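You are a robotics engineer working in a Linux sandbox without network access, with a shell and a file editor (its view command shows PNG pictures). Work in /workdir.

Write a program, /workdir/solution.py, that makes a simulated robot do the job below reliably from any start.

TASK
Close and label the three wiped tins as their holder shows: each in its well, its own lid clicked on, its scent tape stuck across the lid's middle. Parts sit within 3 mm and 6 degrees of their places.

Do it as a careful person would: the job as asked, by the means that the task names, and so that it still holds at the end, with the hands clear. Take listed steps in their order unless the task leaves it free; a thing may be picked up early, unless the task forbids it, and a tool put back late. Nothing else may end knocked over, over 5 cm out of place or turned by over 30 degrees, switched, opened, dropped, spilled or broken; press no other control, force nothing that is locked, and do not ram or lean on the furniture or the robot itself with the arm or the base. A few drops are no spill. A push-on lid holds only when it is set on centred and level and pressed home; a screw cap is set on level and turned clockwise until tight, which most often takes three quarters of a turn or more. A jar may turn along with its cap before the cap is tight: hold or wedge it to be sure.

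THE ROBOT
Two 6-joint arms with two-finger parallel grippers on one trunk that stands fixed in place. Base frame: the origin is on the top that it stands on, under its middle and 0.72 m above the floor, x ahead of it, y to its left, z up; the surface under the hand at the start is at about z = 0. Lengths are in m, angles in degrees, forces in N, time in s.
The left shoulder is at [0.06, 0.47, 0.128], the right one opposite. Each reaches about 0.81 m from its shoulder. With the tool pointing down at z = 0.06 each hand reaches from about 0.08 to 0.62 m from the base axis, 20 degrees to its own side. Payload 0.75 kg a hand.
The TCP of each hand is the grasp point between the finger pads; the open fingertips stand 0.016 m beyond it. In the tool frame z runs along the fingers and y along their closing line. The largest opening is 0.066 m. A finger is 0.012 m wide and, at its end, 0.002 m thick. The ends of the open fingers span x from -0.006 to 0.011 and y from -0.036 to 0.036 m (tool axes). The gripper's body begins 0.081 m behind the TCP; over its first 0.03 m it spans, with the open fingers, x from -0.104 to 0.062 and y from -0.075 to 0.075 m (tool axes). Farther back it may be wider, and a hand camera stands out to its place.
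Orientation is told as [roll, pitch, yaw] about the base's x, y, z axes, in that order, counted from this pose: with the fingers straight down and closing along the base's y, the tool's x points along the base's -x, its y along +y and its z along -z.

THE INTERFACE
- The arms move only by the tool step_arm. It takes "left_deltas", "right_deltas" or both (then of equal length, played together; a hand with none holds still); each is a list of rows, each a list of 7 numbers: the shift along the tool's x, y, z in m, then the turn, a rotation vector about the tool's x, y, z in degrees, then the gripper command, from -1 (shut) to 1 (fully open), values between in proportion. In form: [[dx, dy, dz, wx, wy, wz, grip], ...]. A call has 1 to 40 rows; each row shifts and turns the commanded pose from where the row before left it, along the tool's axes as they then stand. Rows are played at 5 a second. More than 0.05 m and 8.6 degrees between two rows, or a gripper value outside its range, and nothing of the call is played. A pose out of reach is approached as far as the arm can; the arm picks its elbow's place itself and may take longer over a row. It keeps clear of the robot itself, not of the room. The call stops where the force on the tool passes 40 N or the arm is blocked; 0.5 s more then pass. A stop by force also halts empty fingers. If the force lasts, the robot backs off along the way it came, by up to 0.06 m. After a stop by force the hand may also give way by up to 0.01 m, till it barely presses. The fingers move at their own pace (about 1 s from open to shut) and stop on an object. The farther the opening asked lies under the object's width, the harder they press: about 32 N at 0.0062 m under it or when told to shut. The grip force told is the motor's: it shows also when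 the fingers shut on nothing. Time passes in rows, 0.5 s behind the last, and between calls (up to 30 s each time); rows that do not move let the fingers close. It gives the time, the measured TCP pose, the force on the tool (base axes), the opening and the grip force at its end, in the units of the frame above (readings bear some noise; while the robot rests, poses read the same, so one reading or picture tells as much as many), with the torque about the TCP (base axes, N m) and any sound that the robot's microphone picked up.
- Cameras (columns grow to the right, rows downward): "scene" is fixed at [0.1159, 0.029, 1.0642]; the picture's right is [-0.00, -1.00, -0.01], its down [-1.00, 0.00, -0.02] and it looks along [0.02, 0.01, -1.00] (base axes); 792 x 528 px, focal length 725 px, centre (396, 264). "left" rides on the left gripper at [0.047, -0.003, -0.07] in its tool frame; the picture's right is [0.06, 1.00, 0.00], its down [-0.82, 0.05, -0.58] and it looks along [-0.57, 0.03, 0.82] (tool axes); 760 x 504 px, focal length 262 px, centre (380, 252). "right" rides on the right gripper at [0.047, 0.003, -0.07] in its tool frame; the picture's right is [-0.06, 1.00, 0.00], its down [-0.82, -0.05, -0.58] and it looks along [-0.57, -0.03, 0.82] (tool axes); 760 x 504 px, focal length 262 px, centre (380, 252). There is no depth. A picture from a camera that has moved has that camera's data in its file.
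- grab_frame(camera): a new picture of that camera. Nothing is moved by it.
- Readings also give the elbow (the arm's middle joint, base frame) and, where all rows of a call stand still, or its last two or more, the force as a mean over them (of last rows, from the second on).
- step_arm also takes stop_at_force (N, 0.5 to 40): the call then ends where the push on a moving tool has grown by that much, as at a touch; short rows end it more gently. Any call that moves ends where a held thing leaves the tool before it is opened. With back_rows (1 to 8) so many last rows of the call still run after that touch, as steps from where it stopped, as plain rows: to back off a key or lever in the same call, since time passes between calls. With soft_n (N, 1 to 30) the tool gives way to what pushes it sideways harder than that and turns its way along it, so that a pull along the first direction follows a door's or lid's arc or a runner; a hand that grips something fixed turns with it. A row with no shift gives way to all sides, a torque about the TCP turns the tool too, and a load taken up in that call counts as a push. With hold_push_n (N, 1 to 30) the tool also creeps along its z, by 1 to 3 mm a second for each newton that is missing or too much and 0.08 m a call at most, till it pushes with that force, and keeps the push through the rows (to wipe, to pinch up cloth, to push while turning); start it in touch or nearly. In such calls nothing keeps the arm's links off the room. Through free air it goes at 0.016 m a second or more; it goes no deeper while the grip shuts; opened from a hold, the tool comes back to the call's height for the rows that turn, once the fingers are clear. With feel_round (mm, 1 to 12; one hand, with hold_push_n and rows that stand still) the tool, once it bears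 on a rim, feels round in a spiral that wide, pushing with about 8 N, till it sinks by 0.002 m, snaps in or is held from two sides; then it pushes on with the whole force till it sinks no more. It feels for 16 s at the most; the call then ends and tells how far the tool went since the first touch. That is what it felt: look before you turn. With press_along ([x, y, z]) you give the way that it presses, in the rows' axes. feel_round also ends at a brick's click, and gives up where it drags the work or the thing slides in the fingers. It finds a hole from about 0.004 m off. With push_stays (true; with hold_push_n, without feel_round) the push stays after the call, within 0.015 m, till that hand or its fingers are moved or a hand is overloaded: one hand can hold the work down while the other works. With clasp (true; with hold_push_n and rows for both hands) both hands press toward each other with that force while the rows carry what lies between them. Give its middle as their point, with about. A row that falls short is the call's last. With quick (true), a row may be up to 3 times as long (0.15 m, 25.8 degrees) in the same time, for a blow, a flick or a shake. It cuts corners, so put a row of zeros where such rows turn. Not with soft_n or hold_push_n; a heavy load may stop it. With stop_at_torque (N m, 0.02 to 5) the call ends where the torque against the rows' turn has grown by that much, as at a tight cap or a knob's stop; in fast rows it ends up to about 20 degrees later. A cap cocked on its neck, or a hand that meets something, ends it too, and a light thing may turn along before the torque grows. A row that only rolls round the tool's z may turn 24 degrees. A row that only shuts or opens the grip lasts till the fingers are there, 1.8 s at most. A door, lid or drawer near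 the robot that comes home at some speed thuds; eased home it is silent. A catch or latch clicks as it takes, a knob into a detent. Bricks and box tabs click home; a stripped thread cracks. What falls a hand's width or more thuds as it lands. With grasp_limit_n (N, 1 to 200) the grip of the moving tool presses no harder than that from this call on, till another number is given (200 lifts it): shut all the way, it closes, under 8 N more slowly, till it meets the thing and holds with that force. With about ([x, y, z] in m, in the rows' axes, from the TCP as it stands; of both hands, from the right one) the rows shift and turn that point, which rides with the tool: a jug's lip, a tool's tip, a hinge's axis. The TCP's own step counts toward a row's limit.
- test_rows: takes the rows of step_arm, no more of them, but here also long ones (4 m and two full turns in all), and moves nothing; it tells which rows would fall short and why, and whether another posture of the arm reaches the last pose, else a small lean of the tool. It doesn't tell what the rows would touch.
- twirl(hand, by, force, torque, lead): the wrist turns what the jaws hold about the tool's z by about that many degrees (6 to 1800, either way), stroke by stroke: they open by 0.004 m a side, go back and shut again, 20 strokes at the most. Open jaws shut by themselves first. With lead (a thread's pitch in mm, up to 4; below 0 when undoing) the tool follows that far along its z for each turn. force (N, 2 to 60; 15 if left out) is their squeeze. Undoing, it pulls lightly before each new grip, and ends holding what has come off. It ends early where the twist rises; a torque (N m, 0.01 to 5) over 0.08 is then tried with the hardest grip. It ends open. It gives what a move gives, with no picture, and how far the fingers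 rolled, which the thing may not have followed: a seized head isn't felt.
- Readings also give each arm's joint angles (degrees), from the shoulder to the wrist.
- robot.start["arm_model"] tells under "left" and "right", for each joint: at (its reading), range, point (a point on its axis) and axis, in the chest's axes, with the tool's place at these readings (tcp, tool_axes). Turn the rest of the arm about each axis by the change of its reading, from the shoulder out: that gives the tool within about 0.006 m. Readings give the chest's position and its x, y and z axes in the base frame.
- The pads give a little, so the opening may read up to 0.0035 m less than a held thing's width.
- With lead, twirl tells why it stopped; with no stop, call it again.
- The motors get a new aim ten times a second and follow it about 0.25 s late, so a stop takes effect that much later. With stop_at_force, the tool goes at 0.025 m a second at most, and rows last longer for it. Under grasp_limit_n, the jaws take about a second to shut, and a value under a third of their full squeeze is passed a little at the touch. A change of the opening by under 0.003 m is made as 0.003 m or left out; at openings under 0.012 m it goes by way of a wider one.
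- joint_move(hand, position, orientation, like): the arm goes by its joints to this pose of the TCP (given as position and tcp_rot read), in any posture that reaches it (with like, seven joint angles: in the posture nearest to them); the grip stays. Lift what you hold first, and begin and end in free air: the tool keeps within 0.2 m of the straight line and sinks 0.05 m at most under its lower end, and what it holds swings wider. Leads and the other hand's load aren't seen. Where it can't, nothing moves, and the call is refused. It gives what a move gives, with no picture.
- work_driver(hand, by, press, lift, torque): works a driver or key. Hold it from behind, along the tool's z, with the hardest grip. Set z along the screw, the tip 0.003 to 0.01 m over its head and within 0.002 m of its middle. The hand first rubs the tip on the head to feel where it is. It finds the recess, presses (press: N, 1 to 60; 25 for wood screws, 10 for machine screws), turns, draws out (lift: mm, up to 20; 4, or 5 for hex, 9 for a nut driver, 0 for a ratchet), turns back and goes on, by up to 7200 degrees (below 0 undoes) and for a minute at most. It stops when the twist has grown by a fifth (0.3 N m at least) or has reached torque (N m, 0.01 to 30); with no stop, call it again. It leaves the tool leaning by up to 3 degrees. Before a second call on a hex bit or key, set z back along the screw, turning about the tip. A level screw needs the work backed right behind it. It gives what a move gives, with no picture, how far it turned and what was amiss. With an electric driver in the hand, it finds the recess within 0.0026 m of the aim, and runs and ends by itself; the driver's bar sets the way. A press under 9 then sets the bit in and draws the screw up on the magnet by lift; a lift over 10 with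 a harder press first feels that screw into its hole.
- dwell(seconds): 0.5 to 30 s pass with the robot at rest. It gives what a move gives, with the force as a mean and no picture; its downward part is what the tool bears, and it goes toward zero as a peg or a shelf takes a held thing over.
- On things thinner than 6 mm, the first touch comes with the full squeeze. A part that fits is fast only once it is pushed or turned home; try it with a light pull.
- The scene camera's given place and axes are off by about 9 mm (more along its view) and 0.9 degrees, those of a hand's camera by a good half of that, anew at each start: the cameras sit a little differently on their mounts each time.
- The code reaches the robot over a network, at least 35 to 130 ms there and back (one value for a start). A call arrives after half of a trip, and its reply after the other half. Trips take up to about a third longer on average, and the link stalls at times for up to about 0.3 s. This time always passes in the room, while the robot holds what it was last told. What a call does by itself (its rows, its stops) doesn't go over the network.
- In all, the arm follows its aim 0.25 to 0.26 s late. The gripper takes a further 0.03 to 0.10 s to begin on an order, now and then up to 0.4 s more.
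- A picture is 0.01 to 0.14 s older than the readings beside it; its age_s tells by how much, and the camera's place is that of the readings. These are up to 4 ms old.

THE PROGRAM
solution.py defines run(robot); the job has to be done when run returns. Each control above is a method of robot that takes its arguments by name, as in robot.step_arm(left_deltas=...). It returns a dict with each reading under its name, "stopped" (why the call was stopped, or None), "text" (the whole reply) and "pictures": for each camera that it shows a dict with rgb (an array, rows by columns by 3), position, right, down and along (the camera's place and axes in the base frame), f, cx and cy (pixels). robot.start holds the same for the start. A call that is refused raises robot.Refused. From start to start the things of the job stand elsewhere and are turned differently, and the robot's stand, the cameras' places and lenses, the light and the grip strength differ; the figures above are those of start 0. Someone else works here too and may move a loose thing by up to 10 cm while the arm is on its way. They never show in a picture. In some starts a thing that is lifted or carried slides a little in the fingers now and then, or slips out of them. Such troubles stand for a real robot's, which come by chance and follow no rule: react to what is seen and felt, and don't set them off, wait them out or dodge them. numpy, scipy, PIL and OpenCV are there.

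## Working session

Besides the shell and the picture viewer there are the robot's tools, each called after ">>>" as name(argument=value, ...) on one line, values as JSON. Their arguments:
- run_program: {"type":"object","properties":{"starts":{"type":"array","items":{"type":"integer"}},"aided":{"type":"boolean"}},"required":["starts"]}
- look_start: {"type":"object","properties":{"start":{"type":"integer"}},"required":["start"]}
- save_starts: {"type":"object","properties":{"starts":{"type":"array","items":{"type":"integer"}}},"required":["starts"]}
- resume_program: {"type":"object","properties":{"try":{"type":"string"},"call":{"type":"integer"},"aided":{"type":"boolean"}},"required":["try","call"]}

Start 0 reads:
t: 0.0
left_position: [0.3361, 0.2501, 0.2377]
left_tcp_rot: [0.3, 0.6, -0.1]
left_contact_force: [-0.7, 0.7, -1.0]
left_ft_torque: [0.0, -0.07, -0.01]
left_width: 0.0659
left_gripper_force: 0.0
left_joint angles: [38.5, -0.8, 0.0, 89.1, 0.1, 92.4, 38.4]
left_elbow: [0.1032, 0.436, 0.4291]
right_position: [0.3443, -0.0828, 0.2153]
right_tcp_rot: [-0.7, 0.6, 0.0]
right_contact_force: [0.6, 0.1, 0.1]
right_ft_torque: [0.0, -0.04, 0.0]
right_width: 0.0659
right_gripper_force: 0.2
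right_joint angles: [53.7, 26.5, 0.0, 54.9, 0.0, 99.6, 53.7]
right_elbow: [0.1709, -0.319, 0.3701]
chest position: [0.0001, -0.0002, 0.128]
chest axes: [[1.0, -0.0002, 0.0], [0.0002, 1.0, 0.0], [0.0, 0.0, 1.0]]
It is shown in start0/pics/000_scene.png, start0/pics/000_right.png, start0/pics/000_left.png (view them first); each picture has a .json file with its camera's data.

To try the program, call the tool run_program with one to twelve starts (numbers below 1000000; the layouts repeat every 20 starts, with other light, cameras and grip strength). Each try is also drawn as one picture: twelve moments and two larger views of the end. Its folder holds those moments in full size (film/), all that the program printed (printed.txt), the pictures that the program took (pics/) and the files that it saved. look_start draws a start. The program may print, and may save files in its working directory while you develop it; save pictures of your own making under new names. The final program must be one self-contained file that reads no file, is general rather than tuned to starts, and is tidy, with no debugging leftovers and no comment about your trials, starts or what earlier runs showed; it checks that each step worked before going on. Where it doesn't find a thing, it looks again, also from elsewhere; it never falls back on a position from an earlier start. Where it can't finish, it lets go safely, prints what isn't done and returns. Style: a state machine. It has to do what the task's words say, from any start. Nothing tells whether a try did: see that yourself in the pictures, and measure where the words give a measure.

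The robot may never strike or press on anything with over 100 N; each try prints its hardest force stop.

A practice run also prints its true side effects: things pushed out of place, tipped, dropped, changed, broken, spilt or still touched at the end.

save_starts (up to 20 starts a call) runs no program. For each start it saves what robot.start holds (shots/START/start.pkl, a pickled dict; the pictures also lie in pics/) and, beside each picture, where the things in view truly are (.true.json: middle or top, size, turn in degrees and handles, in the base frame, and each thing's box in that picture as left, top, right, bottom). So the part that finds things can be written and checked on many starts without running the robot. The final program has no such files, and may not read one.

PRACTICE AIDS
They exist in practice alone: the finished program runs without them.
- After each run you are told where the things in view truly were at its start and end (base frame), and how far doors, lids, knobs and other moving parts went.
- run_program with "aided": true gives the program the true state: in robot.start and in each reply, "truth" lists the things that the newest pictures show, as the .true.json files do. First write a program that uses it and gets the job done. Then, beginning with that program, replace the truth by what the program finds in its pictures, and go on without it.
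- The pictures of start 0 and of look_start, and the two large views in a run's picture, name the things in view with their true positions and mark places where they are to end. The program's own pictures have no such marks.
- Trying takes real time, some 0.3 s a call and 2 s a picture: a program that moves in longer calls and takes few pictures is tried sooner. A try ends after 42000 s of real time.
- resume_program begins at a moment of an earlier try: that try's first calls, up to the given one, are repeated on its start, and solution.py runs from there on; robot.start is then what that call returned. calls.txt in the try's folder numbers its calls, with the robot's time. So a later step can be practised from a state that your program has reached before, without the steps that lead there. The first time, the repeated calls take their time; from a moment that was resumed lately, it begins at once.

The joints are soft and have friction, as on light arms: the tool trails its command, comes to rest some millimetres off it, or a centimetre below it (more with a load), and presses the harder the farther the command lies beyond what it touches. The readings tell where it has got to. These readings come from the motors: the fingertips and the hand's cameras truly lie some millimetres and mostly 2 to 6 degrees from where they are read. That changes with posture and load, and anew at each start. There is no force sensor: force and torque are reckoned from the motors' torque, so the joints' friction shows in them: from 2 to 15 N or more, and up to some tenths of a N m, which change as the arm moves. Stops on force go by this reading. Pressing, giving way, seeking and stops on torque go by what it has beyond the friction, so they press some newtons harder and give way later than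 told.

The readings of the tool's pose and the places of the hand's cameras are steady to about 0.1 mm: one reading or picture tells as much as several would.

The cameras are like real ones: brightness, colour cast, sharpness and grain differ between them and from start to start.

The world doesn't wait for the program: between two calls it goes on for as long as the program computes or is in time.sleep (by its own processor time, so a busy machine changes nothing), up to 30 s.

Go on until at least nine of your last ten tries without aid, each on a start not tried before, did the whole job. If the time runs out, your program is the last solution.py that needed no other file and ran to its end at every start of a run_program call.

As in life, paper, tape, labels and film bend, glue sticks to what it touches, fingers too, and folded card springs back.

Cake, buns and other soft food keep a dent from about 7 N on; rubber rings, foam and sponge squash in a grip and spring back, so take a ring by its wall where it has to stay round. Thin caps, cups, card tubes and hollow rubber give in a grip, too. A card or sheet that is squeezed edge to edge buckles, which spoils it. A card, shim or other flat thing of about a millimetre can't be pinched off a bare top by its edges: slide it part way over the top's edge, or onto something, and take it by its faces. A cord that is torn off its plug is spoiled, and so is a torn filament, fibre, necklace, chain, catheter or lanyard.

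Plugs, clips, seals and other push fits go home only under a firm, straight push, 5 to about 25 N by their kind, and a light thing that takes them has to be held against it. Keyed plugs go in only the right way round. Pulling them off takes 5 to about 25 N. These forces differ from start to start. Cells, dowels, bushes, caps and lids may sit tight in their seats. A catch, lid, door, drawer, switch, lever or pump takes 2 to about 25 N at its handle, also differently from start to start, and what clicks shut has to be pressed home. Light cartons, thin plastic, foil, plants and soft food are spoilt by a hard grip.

```bash
cd /workdir; ls -laR . | head -50; cat start0/pics/*.json; nproc; free -g
```

```text
.:
total 16
drwxr-xr-x  4 agent agent 4096 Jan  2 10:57 .
drwxr-xr-x 22 root  root  4096 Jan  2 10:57 ..
drwxr-xr-x  2 agent agent 4096 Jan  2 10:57 pics
drwxr-xr-x  3 agent agent 4096 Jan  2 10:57 start0

./pics:
total 8
drwxr-xr-x 2 agent agent 4096 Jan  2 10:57 .
drwxr-xr-x 4 agent agent 4096 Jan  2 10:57 ..

./start0:
total 12
drwxr-xr-x 3 agent agent 4096 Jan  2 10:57 .
drwxr-xr-x 4 agent agent 4096 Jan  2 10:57 ..
drwxr-xr-x 2 agent agent 4096 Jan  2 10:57 pics

./start0/pics:
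total 1748
drwxr-xr-x 2 agent agent   4096 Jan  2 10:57 .
drwxr-xr-x 3 agent agent   4096 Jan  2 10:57 ..
-rw-r--r-- 1 agent agent    196 Jan  1  1970 000_left.json
-rw-r--r-- 1 agent agent 661618 Jan  1  1970 000_left.png
-rw-r--r-- 1 agent agent    200 Jan  1  1970 000_right.json
-rw-r--r-- 1 agent agent 480682 Jan  1  1970 000_right.png
-rw-r--r-- 1 agent agent    199 Jan  1  1970 000_scene.json
-rw-r--r-- 1 agent agent 618751 Jan  1  1970 000_scene.png
{"position": [0.2891, 0.246, 0.3098], "right": [-0.0581, 0.9983, 0.0063], "down": [0.8232, 0.0442, 0.566], "along": [0.5648, 0.0381, -0.8244], "f": 262.0, "cx": 380.0, "cy": 252.0, "age_s": 0.033}{"position": [0.298, -0.0796, 0.2863], "right": [0.0604, 0.9981, -0.0125], "down": [0.8231, -0.0427, 0.5662], "along": [0.5646, -0.0446, -0.8242], "f": 262.0, "cx": 380.0, "cy": 252.0, "age_s": 0.042}{"position": [0.1159, 0.029, 1.0642], "right": [-0.0002, -0.9999, -0.011], "down": [-0.9998, 0.0004, -0.0179], "along": [0.0179, 0.011, -0.9998], "f": 725.3, "cx": 396.0, "cy": 264.0, "age_s": 0.047}2
               total        used        free      shared  buff/cache   available
Mem:               3           0           3           0           0           3
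Swap:              0           0           0
```

View /workdir/start0/pics/000_scene.png

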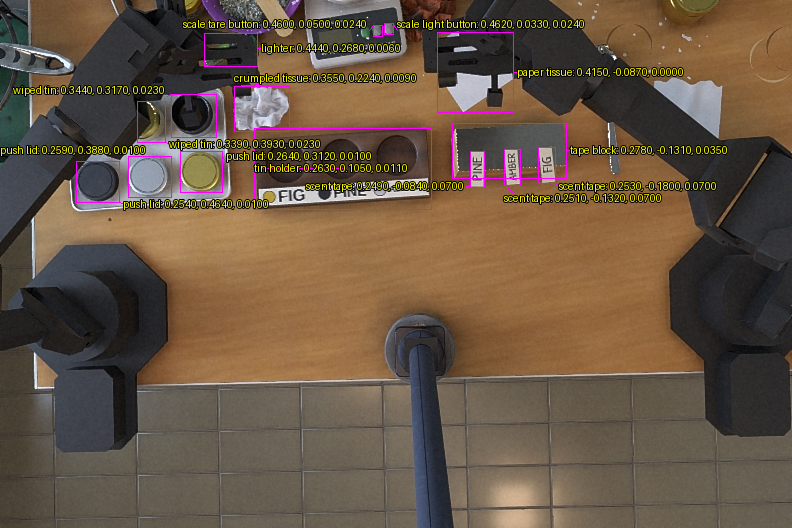

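View /workdir/start0/pics/000_right.png

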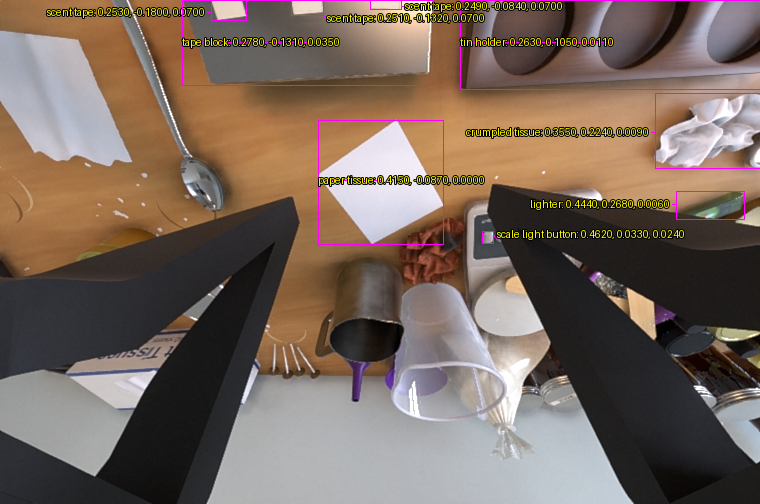

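View /workdir/start0/pics/000_left.png

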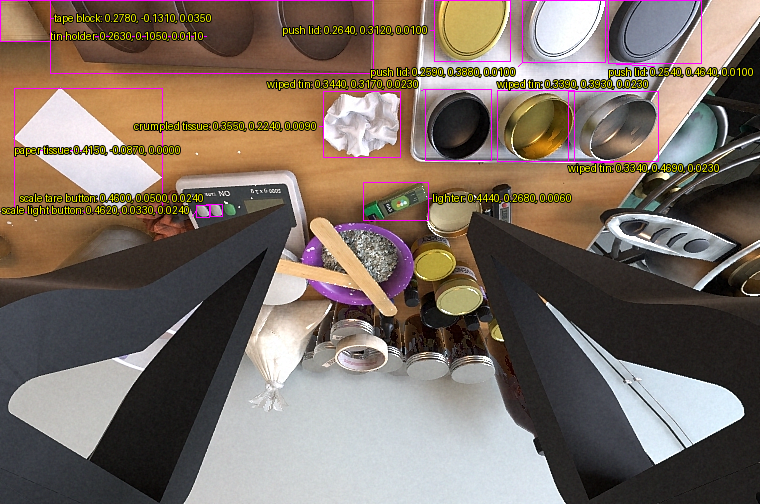

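>>> save_starts(starts=[0,1,2,3,4,5,6,7,8,9,10,11,12,13,14,15,16,17,18,19])

```text
shots/0: start.pkl, pics/000_scene.true.json, pics/000_right.true.json, pics/000_left.true.json
shots/1: start.pkl, pics/000_scene.true.json, pics/000_right.true.json, pics/000_left.true.json
shots/2: start.pkl, pics/000_scene.true.json, pics/000_right.true.json, pics/000_left.true.json
shots/3: start.pkl, pics/000_scene.true.json, pics/000_right.true.json, pics/000_left.true.json
shots/4: start.pkl, pics/000_scene.true.json, pics/000_right.true.json, pics/000_left.true.json
shots/5: start.pkl, pics/000_scene.true.json, pics/000_right.true.json, pics/000_left.true.json
shots/6: start.pkl, pics/000_scene.true.json, pics/000_right.true.json, pics/000_left.true.json
shots/7: start.pkl, pics/000_scene.true.json, pics/000_right.true.json, pics/000_left.true.json
shots/8: start.pkl, pics/000_scene.true.json, pics/000_right.true.json, pics/000_left.true.json
shots/9: start.pkl, pics/000_scene.true.json, pics/000_right.true.json, pics/000_left.true.json
shots/10: start.pkl, pics/000_scene.true.json, pics/000_right.true.json, pics/000_left.true.json
shots/11: start.pkl, pics/000_scene.true.json, pics/000_right.true.json, pics/000_left.true.json
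shots/12: start.pkl, pics/000_scene.true.json, pics/000_right.true.json, pics/000_left.true.json
shots/13: start.pkl, pics/000_scene.true.json, pics/000_right.true.json, pics/000_left.true.json
shots/14: start.pkl, pics/000_scene.true.json, pics/000_right.true.json, pics/000_left.true.json
shots/15: start.pkl, pics/000_scene.true.json, pics/000_right.true.json, pics/000_left.true.json
shots/16: start.pkl, pics/000_scene.true.json, pics/000_right.true.json, pics/000_left.true.json
shots/17: start.pkl, pics/000_scene.true.json, pics/000_right.true.json, pics/000_left.true.json
shots/18: start.pkl, pics/000_scene.true.json, pics/000_right.true.json, pics/000_left.true.json
shots/19: start.pkl, pics/000_scene.true.json, pics/000_right.true.json, pics/000_left.true.json
```

>>> look_start(start=1)

```text
t: 0.0
left_position: [0.3099, 0.1726, 0.2414]
left_tcp_rot: [0.6, 0.4, 0.0]
left_contact_force: [0.8, 0.1, 0.2]
left_ft_torque: [0.01, 0.03, 0.0]
left_width: 0.066
left_gripper_force: 0.2
left_joint angles: [50.0, 6.2, 0.0, 79.7, 0.0, 94.8, 49.9]
left_elbow: [0.1191, 0.4, 0.4199]
right_position: [0.3412, -0.0944, 0.2158]
right_tcp_rot: [-0.6, 0.4, 0.0]
right_contact_force: [-0.6, -0.2, -0.6]
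right_ft_torque: [0.01, 0.0, 0.01]
right_width: 0.066
right_gripper_force: 0.0
right_joint angles: [53.2, 23.4, 0.0, 59.7, -0.1, 97.6, 53.1]
right_elbow: [0.164, -0.331, 0.3799]
chest position: [-0.0, -0.0, 0.128]
chest axes: [[1.0, -0.0002, 0.0], [0.0002, 1.0, 0.0], [0.0, 0.0, 1.0]]
pictures: runs/002_start1/pics/000_scene.png, runs/002_start1/pics/000_right.png, runs/002_start1/pics/000_left.png
```

```bash
cd /workdir; cat shots/0/pics/000_scene.true.json; echo; python3 -c "
import pickle
d=pickle.load(open('shots/0/start.pkl','rb'))
for k,v in d.items():
    if k=='pictures':
        for c,p in v.items(): print(c,{a:(b if a!='rgb' else b.shape) for a,b in p.items()})
    else: print(k,':',v)
"; python3 --version; python3 -c "import cv2,numpy,scipy;print(cv2.__version__,numpy.__version__,scipy.__version__)"; pip list 2>/dev/null
```

```text
{"time_s": 0.0, "things": [{"name": "tin holder", "centre": [0.263, 0.105, 0.011], "size": [0.25, 0.1, 0.022], "yaw": -88.0, "tilt": 0, "foot_top_z": [0.0, 0.022], "box": [254, 128, 431, 209]}, {"name": "wiped tin", "centre": [0.339, 0.393, 0.023], "size": [0.056, 0.056, 0.038], "yaw": -86.0, "tilt": 0, "foot_top_z": [0.004, 0.042], "box": [137, 101, 165, 142]}, {"name": "scent tape", "centre": [0.253, -0.18, 0.07], "size": [0.048, 0.018, 0.0], "yaw": 5.0, "tilt": 0, "foot_top_z": [0.07, 0.071], "box": [538, 147, 555, 183]}, {"name": "wiped tin", "centre": [0.344, 0.317, 0.023], "size": [0.056, 0.056, 0.038], "yaw": -86.0, "tilt": 0, "foot_top_z": [0.004, 0.042], "box": [171, 94, 216, 137]}, {"name": "scent tape", "centre": [0.249, -0.084, 0.07], "size": [0.048, 0.018, 0.0], "yaw": -2.0, "tilt": 0, "foot_top_z": [0.07, 0.071], "box": [470, 151, 484, 187]}, {"name": "wiped tin", "centre": [0.334, 0.469, 0.023], "size": [0.056, 0.056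, 0.038], "yaw": -86.0, "tilt": 0, "foot_top_z": [0.004, 0.042]}, {"name": "scent tape", "centre": [0.251, -0.132, 0.07], "size": [0.048, 0.018, 0.0], "yaw": 3.0, "tilt": 0, "foot_top_z": [0.07, 0.071], "box": [504, 149, 520, 185]}, {"name": "push lid", "centre": [0.264, 0.312, 0.01], "size": [0.058, 0.058, 0.012], "yaw": -86.0, "tilt": 0, "foot_top_z": [0.004, 0.016], "box": [180, 151, 222, 192]}, {"name": "push lid", "centre": [0.254, 0.464, 0.01], "size": [0.058, 0.058, 0.012], "yaw": -86.0, "tilt": 0, "foot_top_z": [0.004, 0.016], "box": [76, 161, 119, 202]}, {"name": "push lid", "centre": [0.259, 0.388, 0.01], "size": [0.058, 0.058, 0.012], "yaw": -86.0, "tilt": 0, "foot_top_z": [0.004, 0.016], "box": [128, 156, 171, 197]}, {"name": "tape block", "centre": [0.278, -0.131, 0.035], "size": [0.15, 0.06, 0.07], "yaw": -88.0, "tilt": 0, "foot_top_z": [0.0, 0.07], "box": [452, 123, 566, 178]}, {"name": "paper tissue", "centre": [0.415, -0.087, 0.0], "corners": [[0.487, -0.101, 0.0], [0.433, -0.017, 0.0], [0.343, -0.074, 0.0], [0.397, -0.158, 0.0]], "top_z": 0.0, "own_corners": [[0.343, -0.074, 0.0], [0.397, -0.158, 0.0], [0.487, -0.101, 0.0], [0.433, -0.017, 0.0]], "lies_open": 1.0, "box": [437, 32, 513, 112]}, {"name": "crumpled tissue", "centre": [0.355, 0.224, 0.009], "corners": [[0.382, 0.194, 0.0], [0.372, 0.258, 0.007], [0.328, 0.26, 0.006], [0.336, 0.195, 0.004]], "top_z": 0.02, "own_corners": [[0.328, 0.26, 0.006], [0.334, 0.197, 0.0], [0.382, 0.194, 0.0], [0.376, 0.249, 0.001]], "lies_open": 0.61, "box": [234, 86, 289, 131]}, {"name": "scale light button", "centre": [0.462, 0.033, 0.024], "handles": [[0.462, 0.033, 0.025]], "moves": "slides", "axis": [0.15, 0.02, -0.99], "now": -0.0, "shut_open": [0.0, 0.001], "box": [384, 23, 393, 34]}, {"name": "lighter", "centre":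 [0.444, 0.268, 0.006], "size": [0.082, 0.024, 0.011], "yaw": -60.0, "tilt": 0, "foot_top_z": [0.0, 0.011], "box": [204, 33, 257, 66]}, {"name": "scale tare button", "centre": [0.46, 0.05, 0.024], "handles": [[0.459, 0.05, 0.025]], "moves": "slides", "axis": [0.15, 0.02, -0.99], "now": -0.0, "shut_open": [0.0, 0.001], "box": [373, 25, 382, 36]}]}
stopped : None
text : t: 0.0
left_position: [0.3361, 0.2501, 0.2377]
left_tcp_rot: [0.3, 0.6, -0.1]
left_contact_force: [-0.7, 0.7, -1.0]
left_ft_torque: [0.0, -0.07, -0.01]
left_width: 0.0659
left_gripper_force: 0.0
left_joint angles: [38.5, -0.8, 0.0, 89.1, 0.1, 92.4, 38.4]
left_elbow: [0.1032, 0.436, 0.4291]
right_position: [0.3443, -0.0828, 0.2153]
right_tcp_rot: [-0.7, 0.6, 0.0]
right_contact_force: [0.6, 0.1, 0.1]
right_ft_torque: [0.0, -0.04, 0.0]
right_width: 0.0659
right_gripper_force: 0.2
right_joint angles: [53.7, 26.5, 0.0, 54.9, 0.0, 99.6, 53.7]
right_elbow: [0.1709, -0.319, 0.3701]
chest position: [0.0001, -0.0002, 0.128]
chest axes: [[1.0, -0.0002, 0.0], [0.0002, 1.0, 0.0], [0.0, 0.0, 1.0]]
t : 0.0
left_position : [0.3361, 0.2501, 0.2377]
left_tcp_rot : [0.3, 0.6, -0.1]
left_contact_force : [-0.7, 0.7, -1.0]
left_ft_torque : [0.0, -0.07, -0.01]
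left_width : 0.0659
left_gripper_force : 0.0
left_joint angles : [38.5, -0.8, 0.0, 89.1, 0.1, 92.4, 38.4]
left_elbow : [0.1032, 0.436, 0.4291]
right_position : [0.3443, -0.0828, 0.2153]
right_tcp_rot : [-0.7, 0.6, 0.0]
right_contact_force : [0.6, 0.1, 0.1]
right_ft_torque : [0.0, -0.04, 0.0]
right_width : 0.0659
right_gripper_force : 0.2
right_joint angles : [53.7, 26.5, 0.0, 54.9, 0.0, 99.6, 53.7]
right_elbow : [0.1709, -0.319, 0.3701]
chest position : [0.0001, -0.0002, 0.128]
chest axes : [[1.0, -0.0002, 0.0], [0.0002, 1.0, 0.0], [0.0, 0.0, 1.0]]
scene {'position': array([0.1159, 0.029 , 1.0642]), 'right': array([-2.000e-04, -9.999e-01, -1.100e-02]), 'down': array([-9.998e-01,  4.000e-04, -1.790e-02]), 'along': array([ 0.0179,  0.011 , -0.9998]), 'f': 725.3, 'cx': 396.0, 'cy': 264.0, 'age_s': 0.047, 'rgb': (528, 792, 3)}
right {'position': array([ 0.298 , -0.0796,  0.2863]), 'right': array([ 0.0604,  0.9981, -0.0125]), 'down': array([ 0.8231, -0.0427,  0.5662]), 'along': array([ 0.5646, -0.0446, -0.8242]), 'f': 262.0, 'cx': 380.0, 'cy': 252.0, 'age_s': 0.042, 'rgb': (504, 760, 3)}
left {'position': array([0.2891, 0.246 , 0.3098]), 'right': array([-0.0581,  0.9983,  0.0063]), 'down': array([0.8232, 0.0442, 0.566 ]), 'along': array([ 0.5648,  0.0381, -0.8244]), 'f': 262.0, 'cx': 380.0, 'cy': 252.0, 'age_s': 0.033, 'rgb': (504, 760, 3)}
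arm_model : {'left': {'at': [38.48, -0.81, 0.0, 89.12, 0.14, 92.35, 38.39], 'range': [[-175.0, 175.0], [-104.0, 70.0], [0.0, 0.0], [2.0, 178.0], [-175.0, 175.0], [-105.0, 126.0], [-175.0, 175.0]], 'point': [[0.06, 0.47, -0.048], [0.06, 0.47, 0.0], [0.06, 0.47, 0.0], [0.1033, 0.4356, 0.3008], [0.2598, 0.3112, 0.3067], [0.3381, 0.249, 0.3097], [0.337, 0.2496, 0.2049]], 'axis': [[0.0, 0.0, -1.0], [0.6222, 0.7829, 0.0], [0.0, 0.0, 0.0], [0.6222, 0.7829, 0.0], [-0.7825, 0.6219, -0.0294], [0.6222, 0.7828, -0.0025], [0.0107, -0.0053, 0.9999]], 'slides': [False, False, False, False, False, False, False], 'tcp': [0.336, 0.2501, 0.1099], 'tool_axes': [[-1.0, 0.0008, 0.0099], [0.0008, 1.0, 0.0053], [-0.0099, 0.0053, -0.9999]]}, 'right': {'at': [53.72, 26.47, 0.0, 54.91, 0.05, 99.57, 53.66], 'range': [[-175.0, 175.0], [-104.0, 70.0], [0.0, 0.0], [2.0, 178.0], [-175.0, 175.0], [-105.0, 126.0], [-175.0, 175.0]], 'point': [[0.06, -0.47, -0.048], [0.06, -0.47, 0.0], [0.06, -0.47, 0.0], [0.1707, -0.3192, 0.242], [0.2877, -0.1598, 0.272], [0.3462, -0.0801, 0.287], [0.3451, -0.0815, 0.1823]], 'axis': [[0.0, 0.0, 1.0], [-0.8061, 0.5918, 0.0], [0.0, 0.0, 0.0], [-0.8061, 0.5918, 0.0], [0.5851, 0.797, 0.1499], [-0.8062, 0.5917, 0.0009], [-0.0105, -0.0128, -0.9999]], 'slides': [False, False, False, False, False, False, False], 'tcp': [0.3442, -0.0827, 0.0873], 'tool_axes': [[-1.0, -0.0003, 0.0097], [-0.0004, 0.9999, -0.0128], [-0.0097, -0.0128, -0.9999]]}}
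Python 3.13.15
4.12.0 2.3.5 1.16.1
```

```bash
cd /workdir; mkdir -p tmp; python3 -c "
import cv2,numpy as np
for g in range(4):
  ims=[cv2.imread(f'shots/{i}/pics/000_scene.png')[:300] for i in range(g*5,g*5+5)]
  ims.append(np.zeros_like(ims[0]))
  cv2.imwrite(f'tmp/m{g}.png',np.vstack([np.hstack(ims[j*2:j*2+2]) for j in range(3)]))
"
```

```text
(no output)
```

View /workdir/tmp/m0.png

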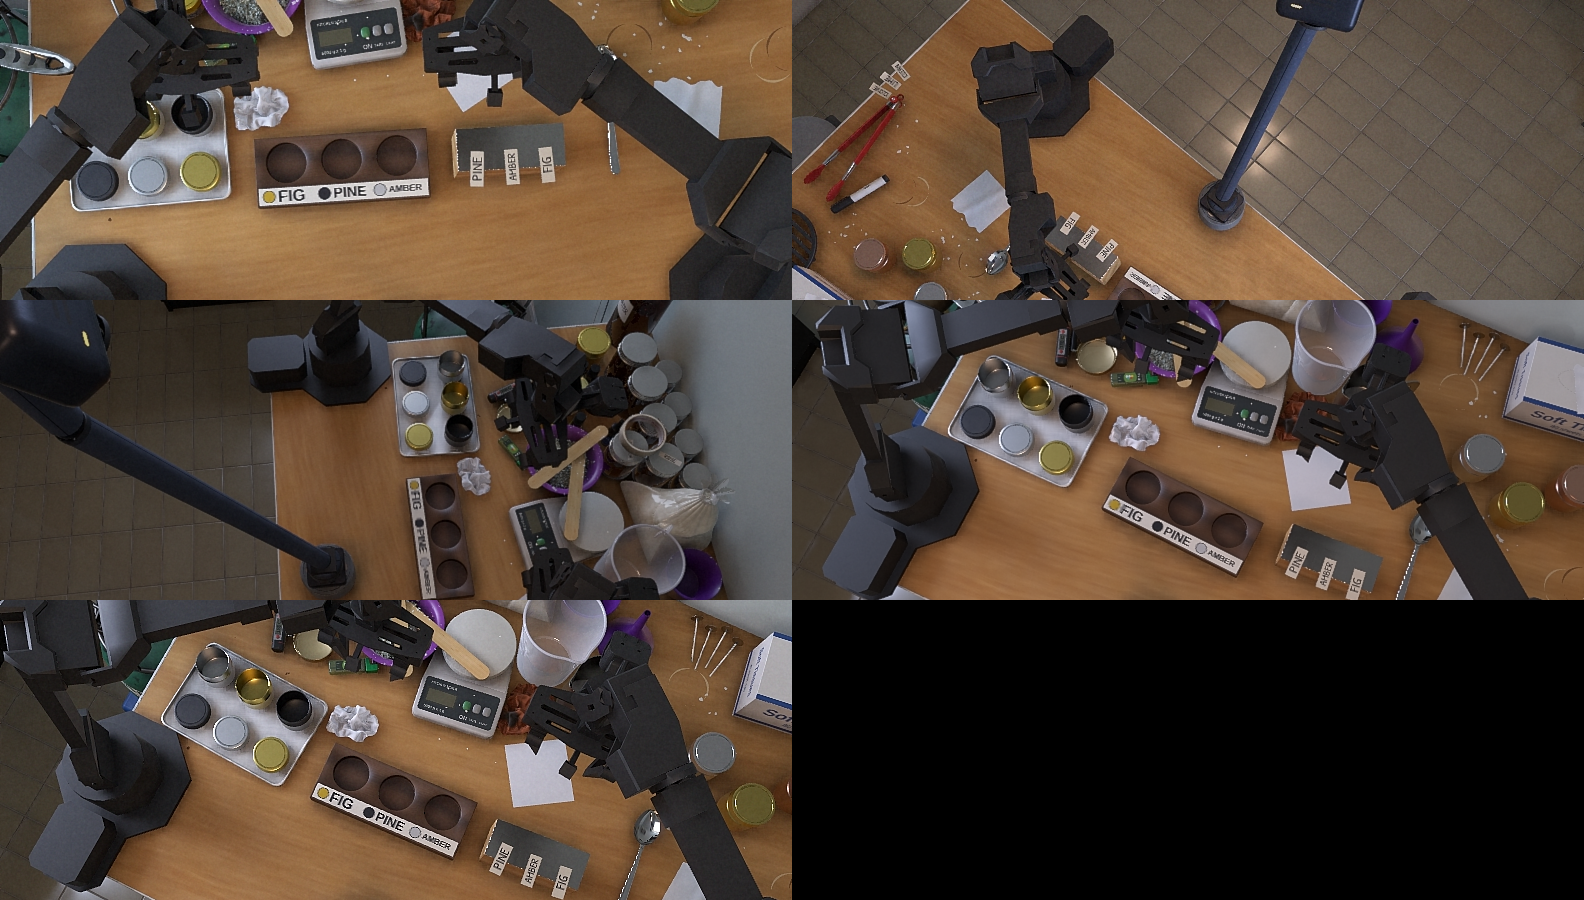

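```bash
cd /workdir; python3 -c "
import cv2,numpy as np
for g in range(5):
  ims=[cv2.imread(f'shots/{i}/pics/000_scene.png') for i in range(g*4,g*4+4)]
  print([i.shape for i in ims])
  ims=[cv2.resize(i,(792,528)) for i in ims]
  cv2.imwrite(f'tmp/m{g}.png',np.vstack([np.hstack(ims[j*2:j*2+2]) for j in range(2)]))
"
python3 -c "
import json,pickle,numpy as np
for i in range(20):
    T={}
    for c in ['scene','left','right']:
        for t in json.load(open(f'shots/{i}/pics/000_{c}.true.json'))['things']:
            if t['name'] in ('tin holder','wiped tin','scent tape','push lid','tape block'):
                T[(t['name'],tuple(t['centre']))]=(t['yaw'],t['size'])
    d=pickle.load(open(f'shots/{i}/start.pkl','rb'))
    p=d['pictures']['scene']
    print(i,'cam',p['position'],p['along'],p['f'],'L',d['left_position'],d['pictures']['left']['f'],'R',d['right_position'],d['pictures']['right']['f'], d['arm_model']['left']['point'][1])
    for n in ('tin holder','wiped tin','push lid','tape block','scent tape'):
        print('   ',n,[(k[1],v[0]) for k,v in sorted(T.items(),key=lambda kv:kv[0][1][1]) if k[0]==n], set(tuple(v[1]) for k,v in T.items() if k[0]==n))
"
```

```text
[(528, 792, 3), (528, 792, 3), (528, 792, 3), (528, 792, 3)]
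[(528, 792, 3), (528, 792, 3), (528, 792, 3), (528, 792, 3)]
[(528, 792, 3), (528, 792, 3), (528, 792, 3), (528, 792, 3)]
[(528, 792, 3), (528, 792, 3), (528, 792, 3), (528, 792, 3)]
[(528, 792, 3), (528, 792, 3), (528, 792, 3), (528, 792, 3)]
0 cam [0.1159 0.029  1.0642] [ 0.0179  0.011  -0.9998] 725.3 L [0.3361, 0.2501, 0.2377] 262.0 R [0.3443, -0.0828, 0.2153] 262.0 [0.06, 0.47, 0.0]
    tin holder [((0.263, 0.105, 0.011), -88.0)] {(0.25, 0.1, 0.022)}
    wiped tin [((0.344, 0.317, 0.023), -86.0), ((0.339, 0.393, 0.023), -86.0), ((0.334, 0.469, 0.023), -86.0)] {(0.056, 0.056, 0.038)}
    push lid [((0.264, 0.312, 0.01), -86.0), ((0.259, 0.388, 0.01), -86.0), ((0.254, 0.464, 0.01), -86.0)] {(0.058, 0.058, 0.012)}
    tape block [((0.278, -0.131, 0.035), -88.0)] {(0.15, 0.06, 0.07)}
    scent tape [((0.253, -0.18, 0.07), 5.0), ((0.251, -0.132, 0.07), 3.0), ((0.249, -0.084, 0.07), -2.0)] {(0.048, 0.018, 0.0)}
1 cam [0.342  0.2126 1.4189] [-0.1361 -0.1193 -0.9835] 680.9 L [0.3099, 0.1726, 0.2414] 262.0 R [0.3412, -0.0944, 0.2158] 262.0 [0.06, 0.47, 0.0]
    tin holder [((0.256, 0.071, 0.011), -82.0)] {(0.25, 0.1, 0.022)}
    wiped tin [((0.323, 0.32, 0.023), -95.0), ((0.329, 0.396, 0.023), -95.0), ((0.335, 0.472, 0.023), -95.0)] {(0.056, 0.056, 0.038)}
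    push lid [((0.243, 0.326, 0.01), -95.0), ((0.249, 0.402, 0.01), -95.0), ((0.255, 0.478, 0.01), -95.0)] {(0.058, 0.058, 0.012)}
    tape block [((0.267, -0.152, 0.035), -85.0)] {(0.15, 0.06, 0.07)}
    scent tape [((0.244, -0.202, 0.07), 8.0), ((0.24, -0.154, 0.07), 6.0), ((0.236, -0.107, 0.07), 1.0)] {(0.048, 0.018, 0.0)}
2 cam [ 0.1004 -0.2824  1.0024] [ 0.0297  0.2748 -0.961 ] 534.5 L [0.337, 0.1102, 0.24] 262.0 R [0.3103, -0.1709, 0.2564] 262.0 [0.06, 0.47, 0.0]
    tin holder [((0.217, 0.053, 0.011), -90.0)] {(0.25, 0.1, 0.022)}
    wiped tin [((0.284, 0.269, 0.023), -92.0), ((0.287, 0.345, 0.023), -92.0), ((0.289, 0.421, 0.023), -92.0)] {(0.056, 0.056, 0.038)}
    push lid [((0.204, 0.272, 0.01), -92.0), ((0.207, 0.348, 0.01), -92.0), ((0.209, 0.424, 0.01), -92.0)] {(0.058, 0.058, 0.012)}
    tape block [((0.214, -0.187, 0.035), -76.0)] {(0.15, 0.06, 0.07)}
    scent tape [((0.2, -0.24, 0.07), 17.0), ((0.188, -0.194, 0.07), 15.0), ((0.176, -0.148, 0.07), 10.0)] {(0.048, 0.018, 0.0)}
3 cam [-0.0334 -0.0894  1.0464] [ 0.1492  0.0696 -0.9864] 644.8 L [0.3308, 0.1283, 0.2383] 262.0 R [0.3195, -0.153, 0.2174] 262.0 [0.06, 0.47, 0.0]
    tin holder [((0.204, 0.037, 0.011), -92.0)] {(0.25, 0.1, 0.022)}
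    wiped tin [((0.288, 0.274, 0.023), -90.0), ((0.288, 0.35, 0.023), -90.0), ((0.288, 0.426, 0.023), -90.0)] {(0.056, 0.056, 0.038)}
    push lid [((0.208, 0.274, 0.01), -90.0), ((0.208, 0.35, 0.01), -90.0), ((0.208, 0.426, 0.01), -90.0)] {(0.058, 0.058, 0.012)}
    tape block [((0.23, -0.207, 0.035), -87.0)] {(0.15, 0.06, 0.07)}
    scent tape [((0.205, -0.256, 0.07), 6.0), ((0.202, -0.208, 0.07), 4.0), ((0.199, -0.16, 0.07), -1.0)] {(0.048, 0.018, 0.0)}
4 cam [-0.0162 -0.0637  1.0438] [ 0.1253  0.0646 -0.99  ] 640.9 L [0.3255, 0.14, 0.2171] 262.0 R [0.3231, -0.1448, 0.2163] 262.0 [0.06, 0.47, 0.0]
    tin holder [((0.214, 0.055, 0.011), -88.0)] {(0.25, 0.1, 0.022)}
    wiped tin [((0.276, 0.264, 0.023), -93.0), ((0.281, 0.34, 0.023), -93.0), ((0.285, 0.416, 0.023), -93.0)] {(0.056, 0.056, 0.038)}
    push lid [((0.196, 0.269, 0.01), -93.0), ((0.201, 0.345, 0.01), -93.0), ((0.205, 0.421, 0.01), -93.0)] {(0.058, 0.058, 0.012)}
    tape block [((0.224, -0.182, 0.035), -85.0)] {(0.15, 0.06, 0.07)}
    scent tape [((0.2, -0.232, 0.07), 8.0), ((0.196, -0.184, 0.07), 6.0), ((0.192, -0.136, 0.07), 1.0)] {(0.048, 0.018, 0.0)}
5 cam [0.0352 0.0225 1.0643] [ 0.1737  0.0747 -0.982 ] 622.4 L [0.3592, 0.3713, 0.3075] 262.0 R [0.2897, 0.0078, 0.2148] 262.0 [0.06, 0.47, 0.0]
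    tin holder [((0.259, 0.157, 0.011), -85.0)] {(0.25, 0.1, 0.022)}
    wiped tin [((0.331, 0.387, 0.023), -89.0), ((0.329, 0.463, 0.023), -89.0), ((0.327, 0.539, 0.023), -89.0)] {(0.056, 0.056, 0.038)}
    push lid [((0.251, 0.385, 0.01), -89.0), ((0.249, 0.461, 0.01), -89.0), ((0.247, 0.537, 0.01), -89.0)] {(0.058, 0.058, 0.012)}
    tape block [((0.262, -0.074, 0.035), -76.0)] {(0.15, 0.06, 0.07)}
    scent tape [((0.247, -0.128, 0.07), 17.0), ((0.235, -0.081, 0.07), 15.0), ((0.224, -0.034, 0.07), 10.0)] {(0.048, 0.018, 0.0)}
6 cam [-0.0546 -0.0534  1.0389] [ 0.1985  0.0968 -0.9753] 663.4 L [0.2895, 0.205, 0.2807] 262.0 R [0.3405, -0.1002, 0.244] 262.0 [0.06, 0.47, 0.0]
    tin holder [((0.256, 0.119, 0.011), -91.0)] {(0.25, 0.1, 0.022)}
    wiped tin [((0.341, 0.326, 0.023), -85.0), ((0.334, 0.402, 0.023), -85.0), ((0.327, 0.478, 0.023), -85.0)] {(0.056, 0.056, 0.038)}
    push lid [((0.261, 0.319, 0.01), -85.0), ((0.254, 0.395, 0.01), -85.0), ((0.247, 0.47, 0.01), -85.0)] {(0.058, 0.058, 0.012)}
    tape block [((0.253, -0.142, 0.035), -114.0)] {(0.15, 0.06, 0.07)}
    scent tape [((0.209, -0.175, 0.07), -21.0), ((0.228, -0.131, 0.07), -23.0), ((0.248, -0.087, 0.07), -28.0)] {(0.048, 0.018, 0.0)}
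7 cam [-0.1562 -0.0334  0.9973] [ 0.355   0.03   -0.9344] 725.3 L [0.3346, 0.117, 0.2167] 262.0 R [0.3366, -0.1127, 0.2561] 262.0 [0.06, 0.47, 0.0]
    tin holder [((0.21, 0.055, 0.011), -90.0)] {(0.25, 0.1, 0.022)}
    wiped tin [((0.292, 0.261, 0.023), -91.0), ((0.293, 0.337, 0.023), -91.0), ((0.294, 0.413, 0.023), -91.0)] {(0.056, 0.056, 0.038)}
    push lid [((0.212, 0.262, 0.01), -91.0), ((0.213, 0.338, 0.01), -91.0), ((0.214, 0.414, 0.01), -91.0)] {(0.058, 0.058, 0.012)}
    tape block [] set()
    scent tape [((0.201, -0.215, 0.07), -1.0), ((0.204, -0.167, 0.07), -3.0), ((0.207, -0.119, 0.07), -8.0)] {(0.048, 0.018, 0.0)}
8 cam [ 0.0549 -0.1595  1.0475] [ 0.1041  0.1098 -0.9885] 502.5 L [0.3287, 0.1327, 0.2163] 262.0 R [0.3098, -0.1722, 0.2853] 262.0 [0.06, 0.47, 0.0]
    tin holder [((0.207, 0.065, 0.011), -88.0)] {(0.25, 0.1, 0.022)}
    wiped tin [((0.295, 0.277, 0.023), -89.0), ((0.294, 0.353, 0.023), -89.0), ((0.293, 0.429, 0.023), -89.0)] {(0.056, 0.056, 0.038)}
    push lid [((0.215, 0.276, 0.01), -89.0), ((0.214, 0.352, 0.01), -89.0), ((0.213, 0.428, 0.01), -89.0)] {(0.058, 0.058, 0.012)}
    tape block [] set()
    scent tape [((0.209, -0.256, 0.07), 6.0), ((0.206, -0.208, 0.07), 4.0), ((0.204, -0.16, 0.07), -1.0)] {(0.048, 0.018, 0.0)}
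9 cam [-0.0675  0.0348  1.0723] [ 0.2702 -0.0208 -0.9626] 671.5 L [0.3624, 0.2607, 0.2517] 262.0 R [0.3501, -0.0549, 0.2145] 262.0 [0.06, 0.47, 0.0]
    tin holder [((0.205, 0.083, 0.011), -89.0)] {(0.25, 0.1, 0.022)}
    wiped tin [((0.294, 0.341, 0.023), -91.0), ((0.295, 0.417, 0.023), -91.0), ((0.297, 0.493, 0.023), -91.0)] {(0.056, 0.056, 0.038)}
    push lid [((0.214, 0.343, 0.01), -91.0), ((0.215, 0.419, 0.01), -91.0), ((0.217, 0.495, 0.01), -91.0)] {(0.058, 0.058, 0.012)}
    tape block [((0.216, -0.147, 0.035), -83.0)] {(0.15, 0.06, 0.07)}
    scent tape [((0.194, -0.197, 0.07), 10.0), ((0.188, -0.15, 0.07), 8.0), ((0.183, -0.102, 0.07), 3.0)] {(0.048, 0.018, 0.0)}
10 cam [ 0.1247 -0.1506  1.0464] [ 0.0734  0.1668 -0.9833] 483.7 L [0.3385, 0.2458, 0.244] 262.0 R [0.3494, -0.0596, 0.2164] 262.0 [0.06, 0.47, 0.0]
    tin holder [((0.256, 0.076, 0.011), 176.0)] {(0.25, 0.1, 0.022)}
    wiped tin [((0.326, 0.334, 0.023), -97.0), ((0.335, 0.409, 0.023), -97.0), ((0.344, 0.485, 0.023), -97.0)] {(0.056, 0.056, 0.038)}
    push lid [((0.246, 0.343, 0.01), -97.0), ((0.256, 0.419, 0.01), -97.0), ((0.265, 0.494, 0.01), -97.0)] {(0.058, 0.058, 0.012)}
    tape block [((0.277, -0.136, 0.035), -103.0)] {(0.15, 0.06, 0.07)}
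    scent tape [((0.24, -0.177, 0.07), -10.0), ((0.25, -0.13, 0.07), -12.0), ((0.261, -0.083, 0.07), -17.0)] {(0.048, 0.018, 0.0)}
11 cam [ 0.0596 -0.1714  1.0327] [ 0.1355  0.1311 -0.9821] 479.3 L [0.3352, 0.1147, 0.2171] 262.0 R [0.319, -0.1552, 0.276] 262.0 [0.06, 0.47, 0.0]
    tin holder [((0.212, 0.04, 0.011), 7.0)] {(0.25, 0.1, 0.022)}
    wiped tin [((0.297, 0.268, 0.023), -88.0), ((0.294, 0.344, 0.023), -88.0), ((0.291, 0.42, 0.023), -88.0)] {(0.056, 0.056, 0.038)}
    push lid [((0.217, 0.266, 0.01), -88.0), ((0.214, 0.342, 0.01), -88.0), ((0.211, 0.417, 0.01), -88.0)] {(0.058, 0.058, 0.012)}
    tape block [] set()
    scent tape [((0.203, -0.235, 0.07), 8.0), ((0.199, -0.187, 0.07), 6.0), ((0.196, -0.139, 0.07), 1.0)] {(0.048, 0.018, 0.0)}
12 cam [-0.0025  0.058   1.0611] [ 0.1988 -0.084  -0.9764] 695.6 L [0.374, 0.1889, 0.2166] 262.0 R [0.3205, -0.1497, 0.2174] 262.0 [0.06, 0.47, 0.0]
    tin holder [((0.21, 0.055, 0.011), -90.0)] {(0.25, 0.1, 0.022)}
    wiped tin [((0.295, 0.291, 0.023), -88.0), ((0.293, 0.367, 0.023), -88.0), ((0.29, 0.443, 0.023), -88.0)] {(0.056, 0.056, 0.038)}
    push lid [((0.215, 0.288, 0.01), -88.0), ((0.213, 0.364, 0.01), -88.0), ((0.21, 0.439, 0.01), -88.0)] {(0.058, 0.058, 0.012)}
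    tape block [((0.243, -0.171, 0.035), -91.0)] {(0.15, 0.06, 0.07)}
    scent tape [((0.215, -0.218, 0.07), 2.0), ((0.216, -0.17, 0.07), 0.0), ((0.217, -0.122, 0.07), -5.0)] {(0.048, 0.018, 0.0)}
13 cam [ 0.0039 -0.1225  1.0382] [ 0.1432  0.0868 -0.9859] 609.6 L [0.3237, 0.1441, 0.2169] 262.0 R [0.326, -0.1392, 0.2166] 262.0 [0.06, 0.47, 0.0]
    tin holder [((0.205, 0.064, 0.011), -93.0)] {(0.25, 0.1, 0.022)}
    wiped tin [((0.277, 0.281, 0.023), -93.0), ((0.281, 0.357, 0.023), -93.0), ((0.286, 0.433, 0.023), -93.0)] {(0.056, 0.056, 0.038)}
    push lid [((0.197, 0.286, 0.01), -93.0), ((0.202, 0.362, 0.01), -93.0), ((0.206, 0.438, 0.01), -93.0)] {(0.058, 0.058, 0.012)}
    tape block [((0.231, -0.166, 0.035), -93.0)] {(0.15, 0.06, 0.07)}
    scent tape [((0.201, -0.212, 0.07), 0.0), ((0.204, -0.164, 0.07), -2.0), ((0.206, -0.116, 0.07), -7.0)] {(0.048, 0.018, 0.0)}
14 cam [ 0.0044 -0.0089  1.0517] [ 0.1316  0.0494 -0.9901] 725.3 L [0.2768, 0.2217, 0.3006] 262.0 R [0.3532, -0.0293, 0.2147] 262.0 [0.06, 0.47, 0.0]
    tin holder [((0.21, 0.105, 0.011), -90.0)] {(0.25, 0.1, 0.022)}
    wiped tin [((0.28, 0.315, 0.023), -94.0), ((0.284, 0.391, 0.023), -94.0), ((0.289, 0.466, 0.023), -94.0)] {(0.056, 0.056, 0.038)}
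    push lid [((0.2, 0.32, 0.01), -94.0), ((0.205, 0.396, 0.01), -94.0), ((0.209, 0.472, 0.01), -94.0)] {(0.058, 0.058, 0.012)}
    tape block [((0.244, -0.119, 0.035), -83.0)] {(0.15, 0.06, 0.07)}
    scent tape [((0.223, -0.17, 0.07), 10.0), ((0.217, -0.123, 0.07), 8.0), ((0.211, -0.075, 0.07), 3.0)] {(0.048, 0.018, 0.0)}
15 cam [0.0782 0.214  1.0717] [ 0.0685 -0.1394 -0.9879] 555.9 L [0.3918, 0.3555, 0.2391] 262.0 R [0.2893, -0.0201, 0.2146] 262.0 [0.06, 0.47, 0.0]
    tin holder [((0.262, 0.14, 0.011), -90.0)] {(0.25, 0.1, 0.022)}
    wiped tin [((0.345, 0.344, 0.023), -83.0), ((0.336, 0.419, 0.023), -83.0), ((0.327, 0.494, 0.023), -83.0)] {(0.056, 0.056, 0.038)}
    push lid [((0.265, 0.334, 0.01), -83.0), ((0.256, 0.409, 0.01), -83.0), ((0.247, 0.485, 0.01), -83.0)] {(0.058, 0.058, 0.012)}
    tape block [((0.272, -0.121, 0.035), -86.0)] {(0.15, 0.06, 0.07)}
    scent tape [((0.248, -0.171, 0.07), 7.0), ((0.244, -0.123, 0.07), 5.0), ((0.24, -0.076, 0.07), 0.0)] {(0.048, 0.018, 0.0)}
16 cam [0.3404 0.3251 1.4032] [-0.1102 -0.205  -0.9725] 603.1 L [0.3485, 0.2324, 0.2167] 262.0 R [0.3348, -0.1153, 0.216] 262.0 [0.06, 0.47, 0.0]
    tin holder [((0.259, 0.078, 0.011), -85.0)] {(0.25, 0.1, 0.022)}
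    wiped tin [((0.336, 0.332, 0.023), -85.0), ((0.33, 0.408, 0.023), -85.0), ((0.324, 0.483, 0.023), -85.0)] {(0.056, 0.056, 0.038)}
    push lid [((0.257, 0.326, 0.01), -85.0), ((0.251, 0.401, 0.01), -85.0), ((0.245, 0.477, 0.01), -85.0)] {(0.058, 0.058, 0.012)}
    tape block [((0.283, -0.16, 0.035), -83.0)] {(0.15, 0.06, 0.07)}
    scent tape [((0.262, -0.211, 0.07), 10.0), ((0.256, -0.164, 0.07), 8.0), ((0.25, -0.116, 0.07), 3.0)] {(0.048, 0.018, 0.0)}
17 cam [0.1185 0.0525 1.0876] [ 0.0182  0.0336 -0.9993] 663.6 L [0.3232, 0.3878, 0.2971] 262.0 R [0.2897, -0.0079, 0.215] 262.0 [0.06, 0.47, 0.0]
    tin holder [((0.214, 0.137, 0.011), -92.0)] {(0.25, 0.1, 0.022)}
    wiped tin [((0.296, 0.364, 0.023), -89.0), ((0.295, 0.44, 0.023), -89.0), ((0.293, 0.516, 0.023), -89.0)] {(0.056, 0.056, 0.038)}
    push lid [((0.216, 0.363, 0.01), -89.0), ((0.215, 0.439, 0.01), -89.0), ((0.213, 0.514, 0.01), -89.0)] {(0.058, 0.058, 0.012)}
    tape block [((0.202, -0.083, 0.035), -95.0)] {(0.15, 0.06, 0.07)}
    scent tape [((0.17, -0.129, 0.07), -2.0), ((0.174, -0.081, 0.07), -4.0), ((0.179, -0.033, 0.07), -9.0)] {(0.048, 0.018, 0.0)}
18 cam [ 0.0172 -0.0274  1.0498] [ 0.1407  0.1227 -0.9824] 520.9 L [0.3677, 0.3601, 0.2541] 262.0 R [0.2897, -0.0038, 0.2152] 262.0 [0.06, 0.47, 0.0]
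    tin holder [((0.265, 0.175, 0.011), -92.0)] {(0.25, 0.1, 0.022)}
    wiped tin [((0.338, 0.374, 0.023), -90.0), ((0.338, 0.45, 0.023), -90.0), ((0.338, 0.526, 0.023), -90.0)] {(0.056, 0.056, 0.038)}
    push lid [((0.258, 0.374, 0.01), -90.0), ((0.258, 0.45, 0.01), -90.0), ((0.258, 0.526, 0.01), -90.0)] {(0.058, 0.058, 0.012)}
    tape block [((0.255, -0.07, 0.035), -96.0)] {(0.15, 0.06, 0.07)}
    scent tape [((0.223, -0.115, 0.07), -3.0), ((0.228, -0.067, 0.07), -5.0), ((0.232, -0.02, 0.07), -10.0)] {(0.048, 0.018, 0.0)}
19 cam [-0.0839 -0.0753  1.0037] [ 0.2947  0.0724 -0.9529] 725.3 L [0.3423, 0.0916, 0.2408] 262.0 R [0.307, -0.1767, 0.2504] 262.0 [0.06, 0.47, 0.0]
    tin holder [((0.262, 0.056, 0.011), -87.0)] {(0.25, 0.1, 0.022)}
    wiped tin [((0.346, 0.268, 0.023), -86.0), ((0.341, 0.344, 0.023), -86.0), ((0.335, 0.42, 0.023), -86.0)] {(0.056, 0.056, 0.038)}
    push lid [((0.267, 0.262, 0.01), -86.0), ((0.261, 0.338, 0.01), -86.0), ((0.256, 0.414, 0.01), -86.0)] {(0.058, 0.058, 0.012)}
    tape block [((0.299, -0.209, 0.035), -84.0)] {(0.15, 0.06, 0.07)}
    scent tape [((0.277, -0.26, 0.07), 9.0), ((0.272, -0.212, 0.07), 7.0), ((0.267, -0.164, 0.07), 2.0)] {(0.048, 0.018, 0.0)}
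```

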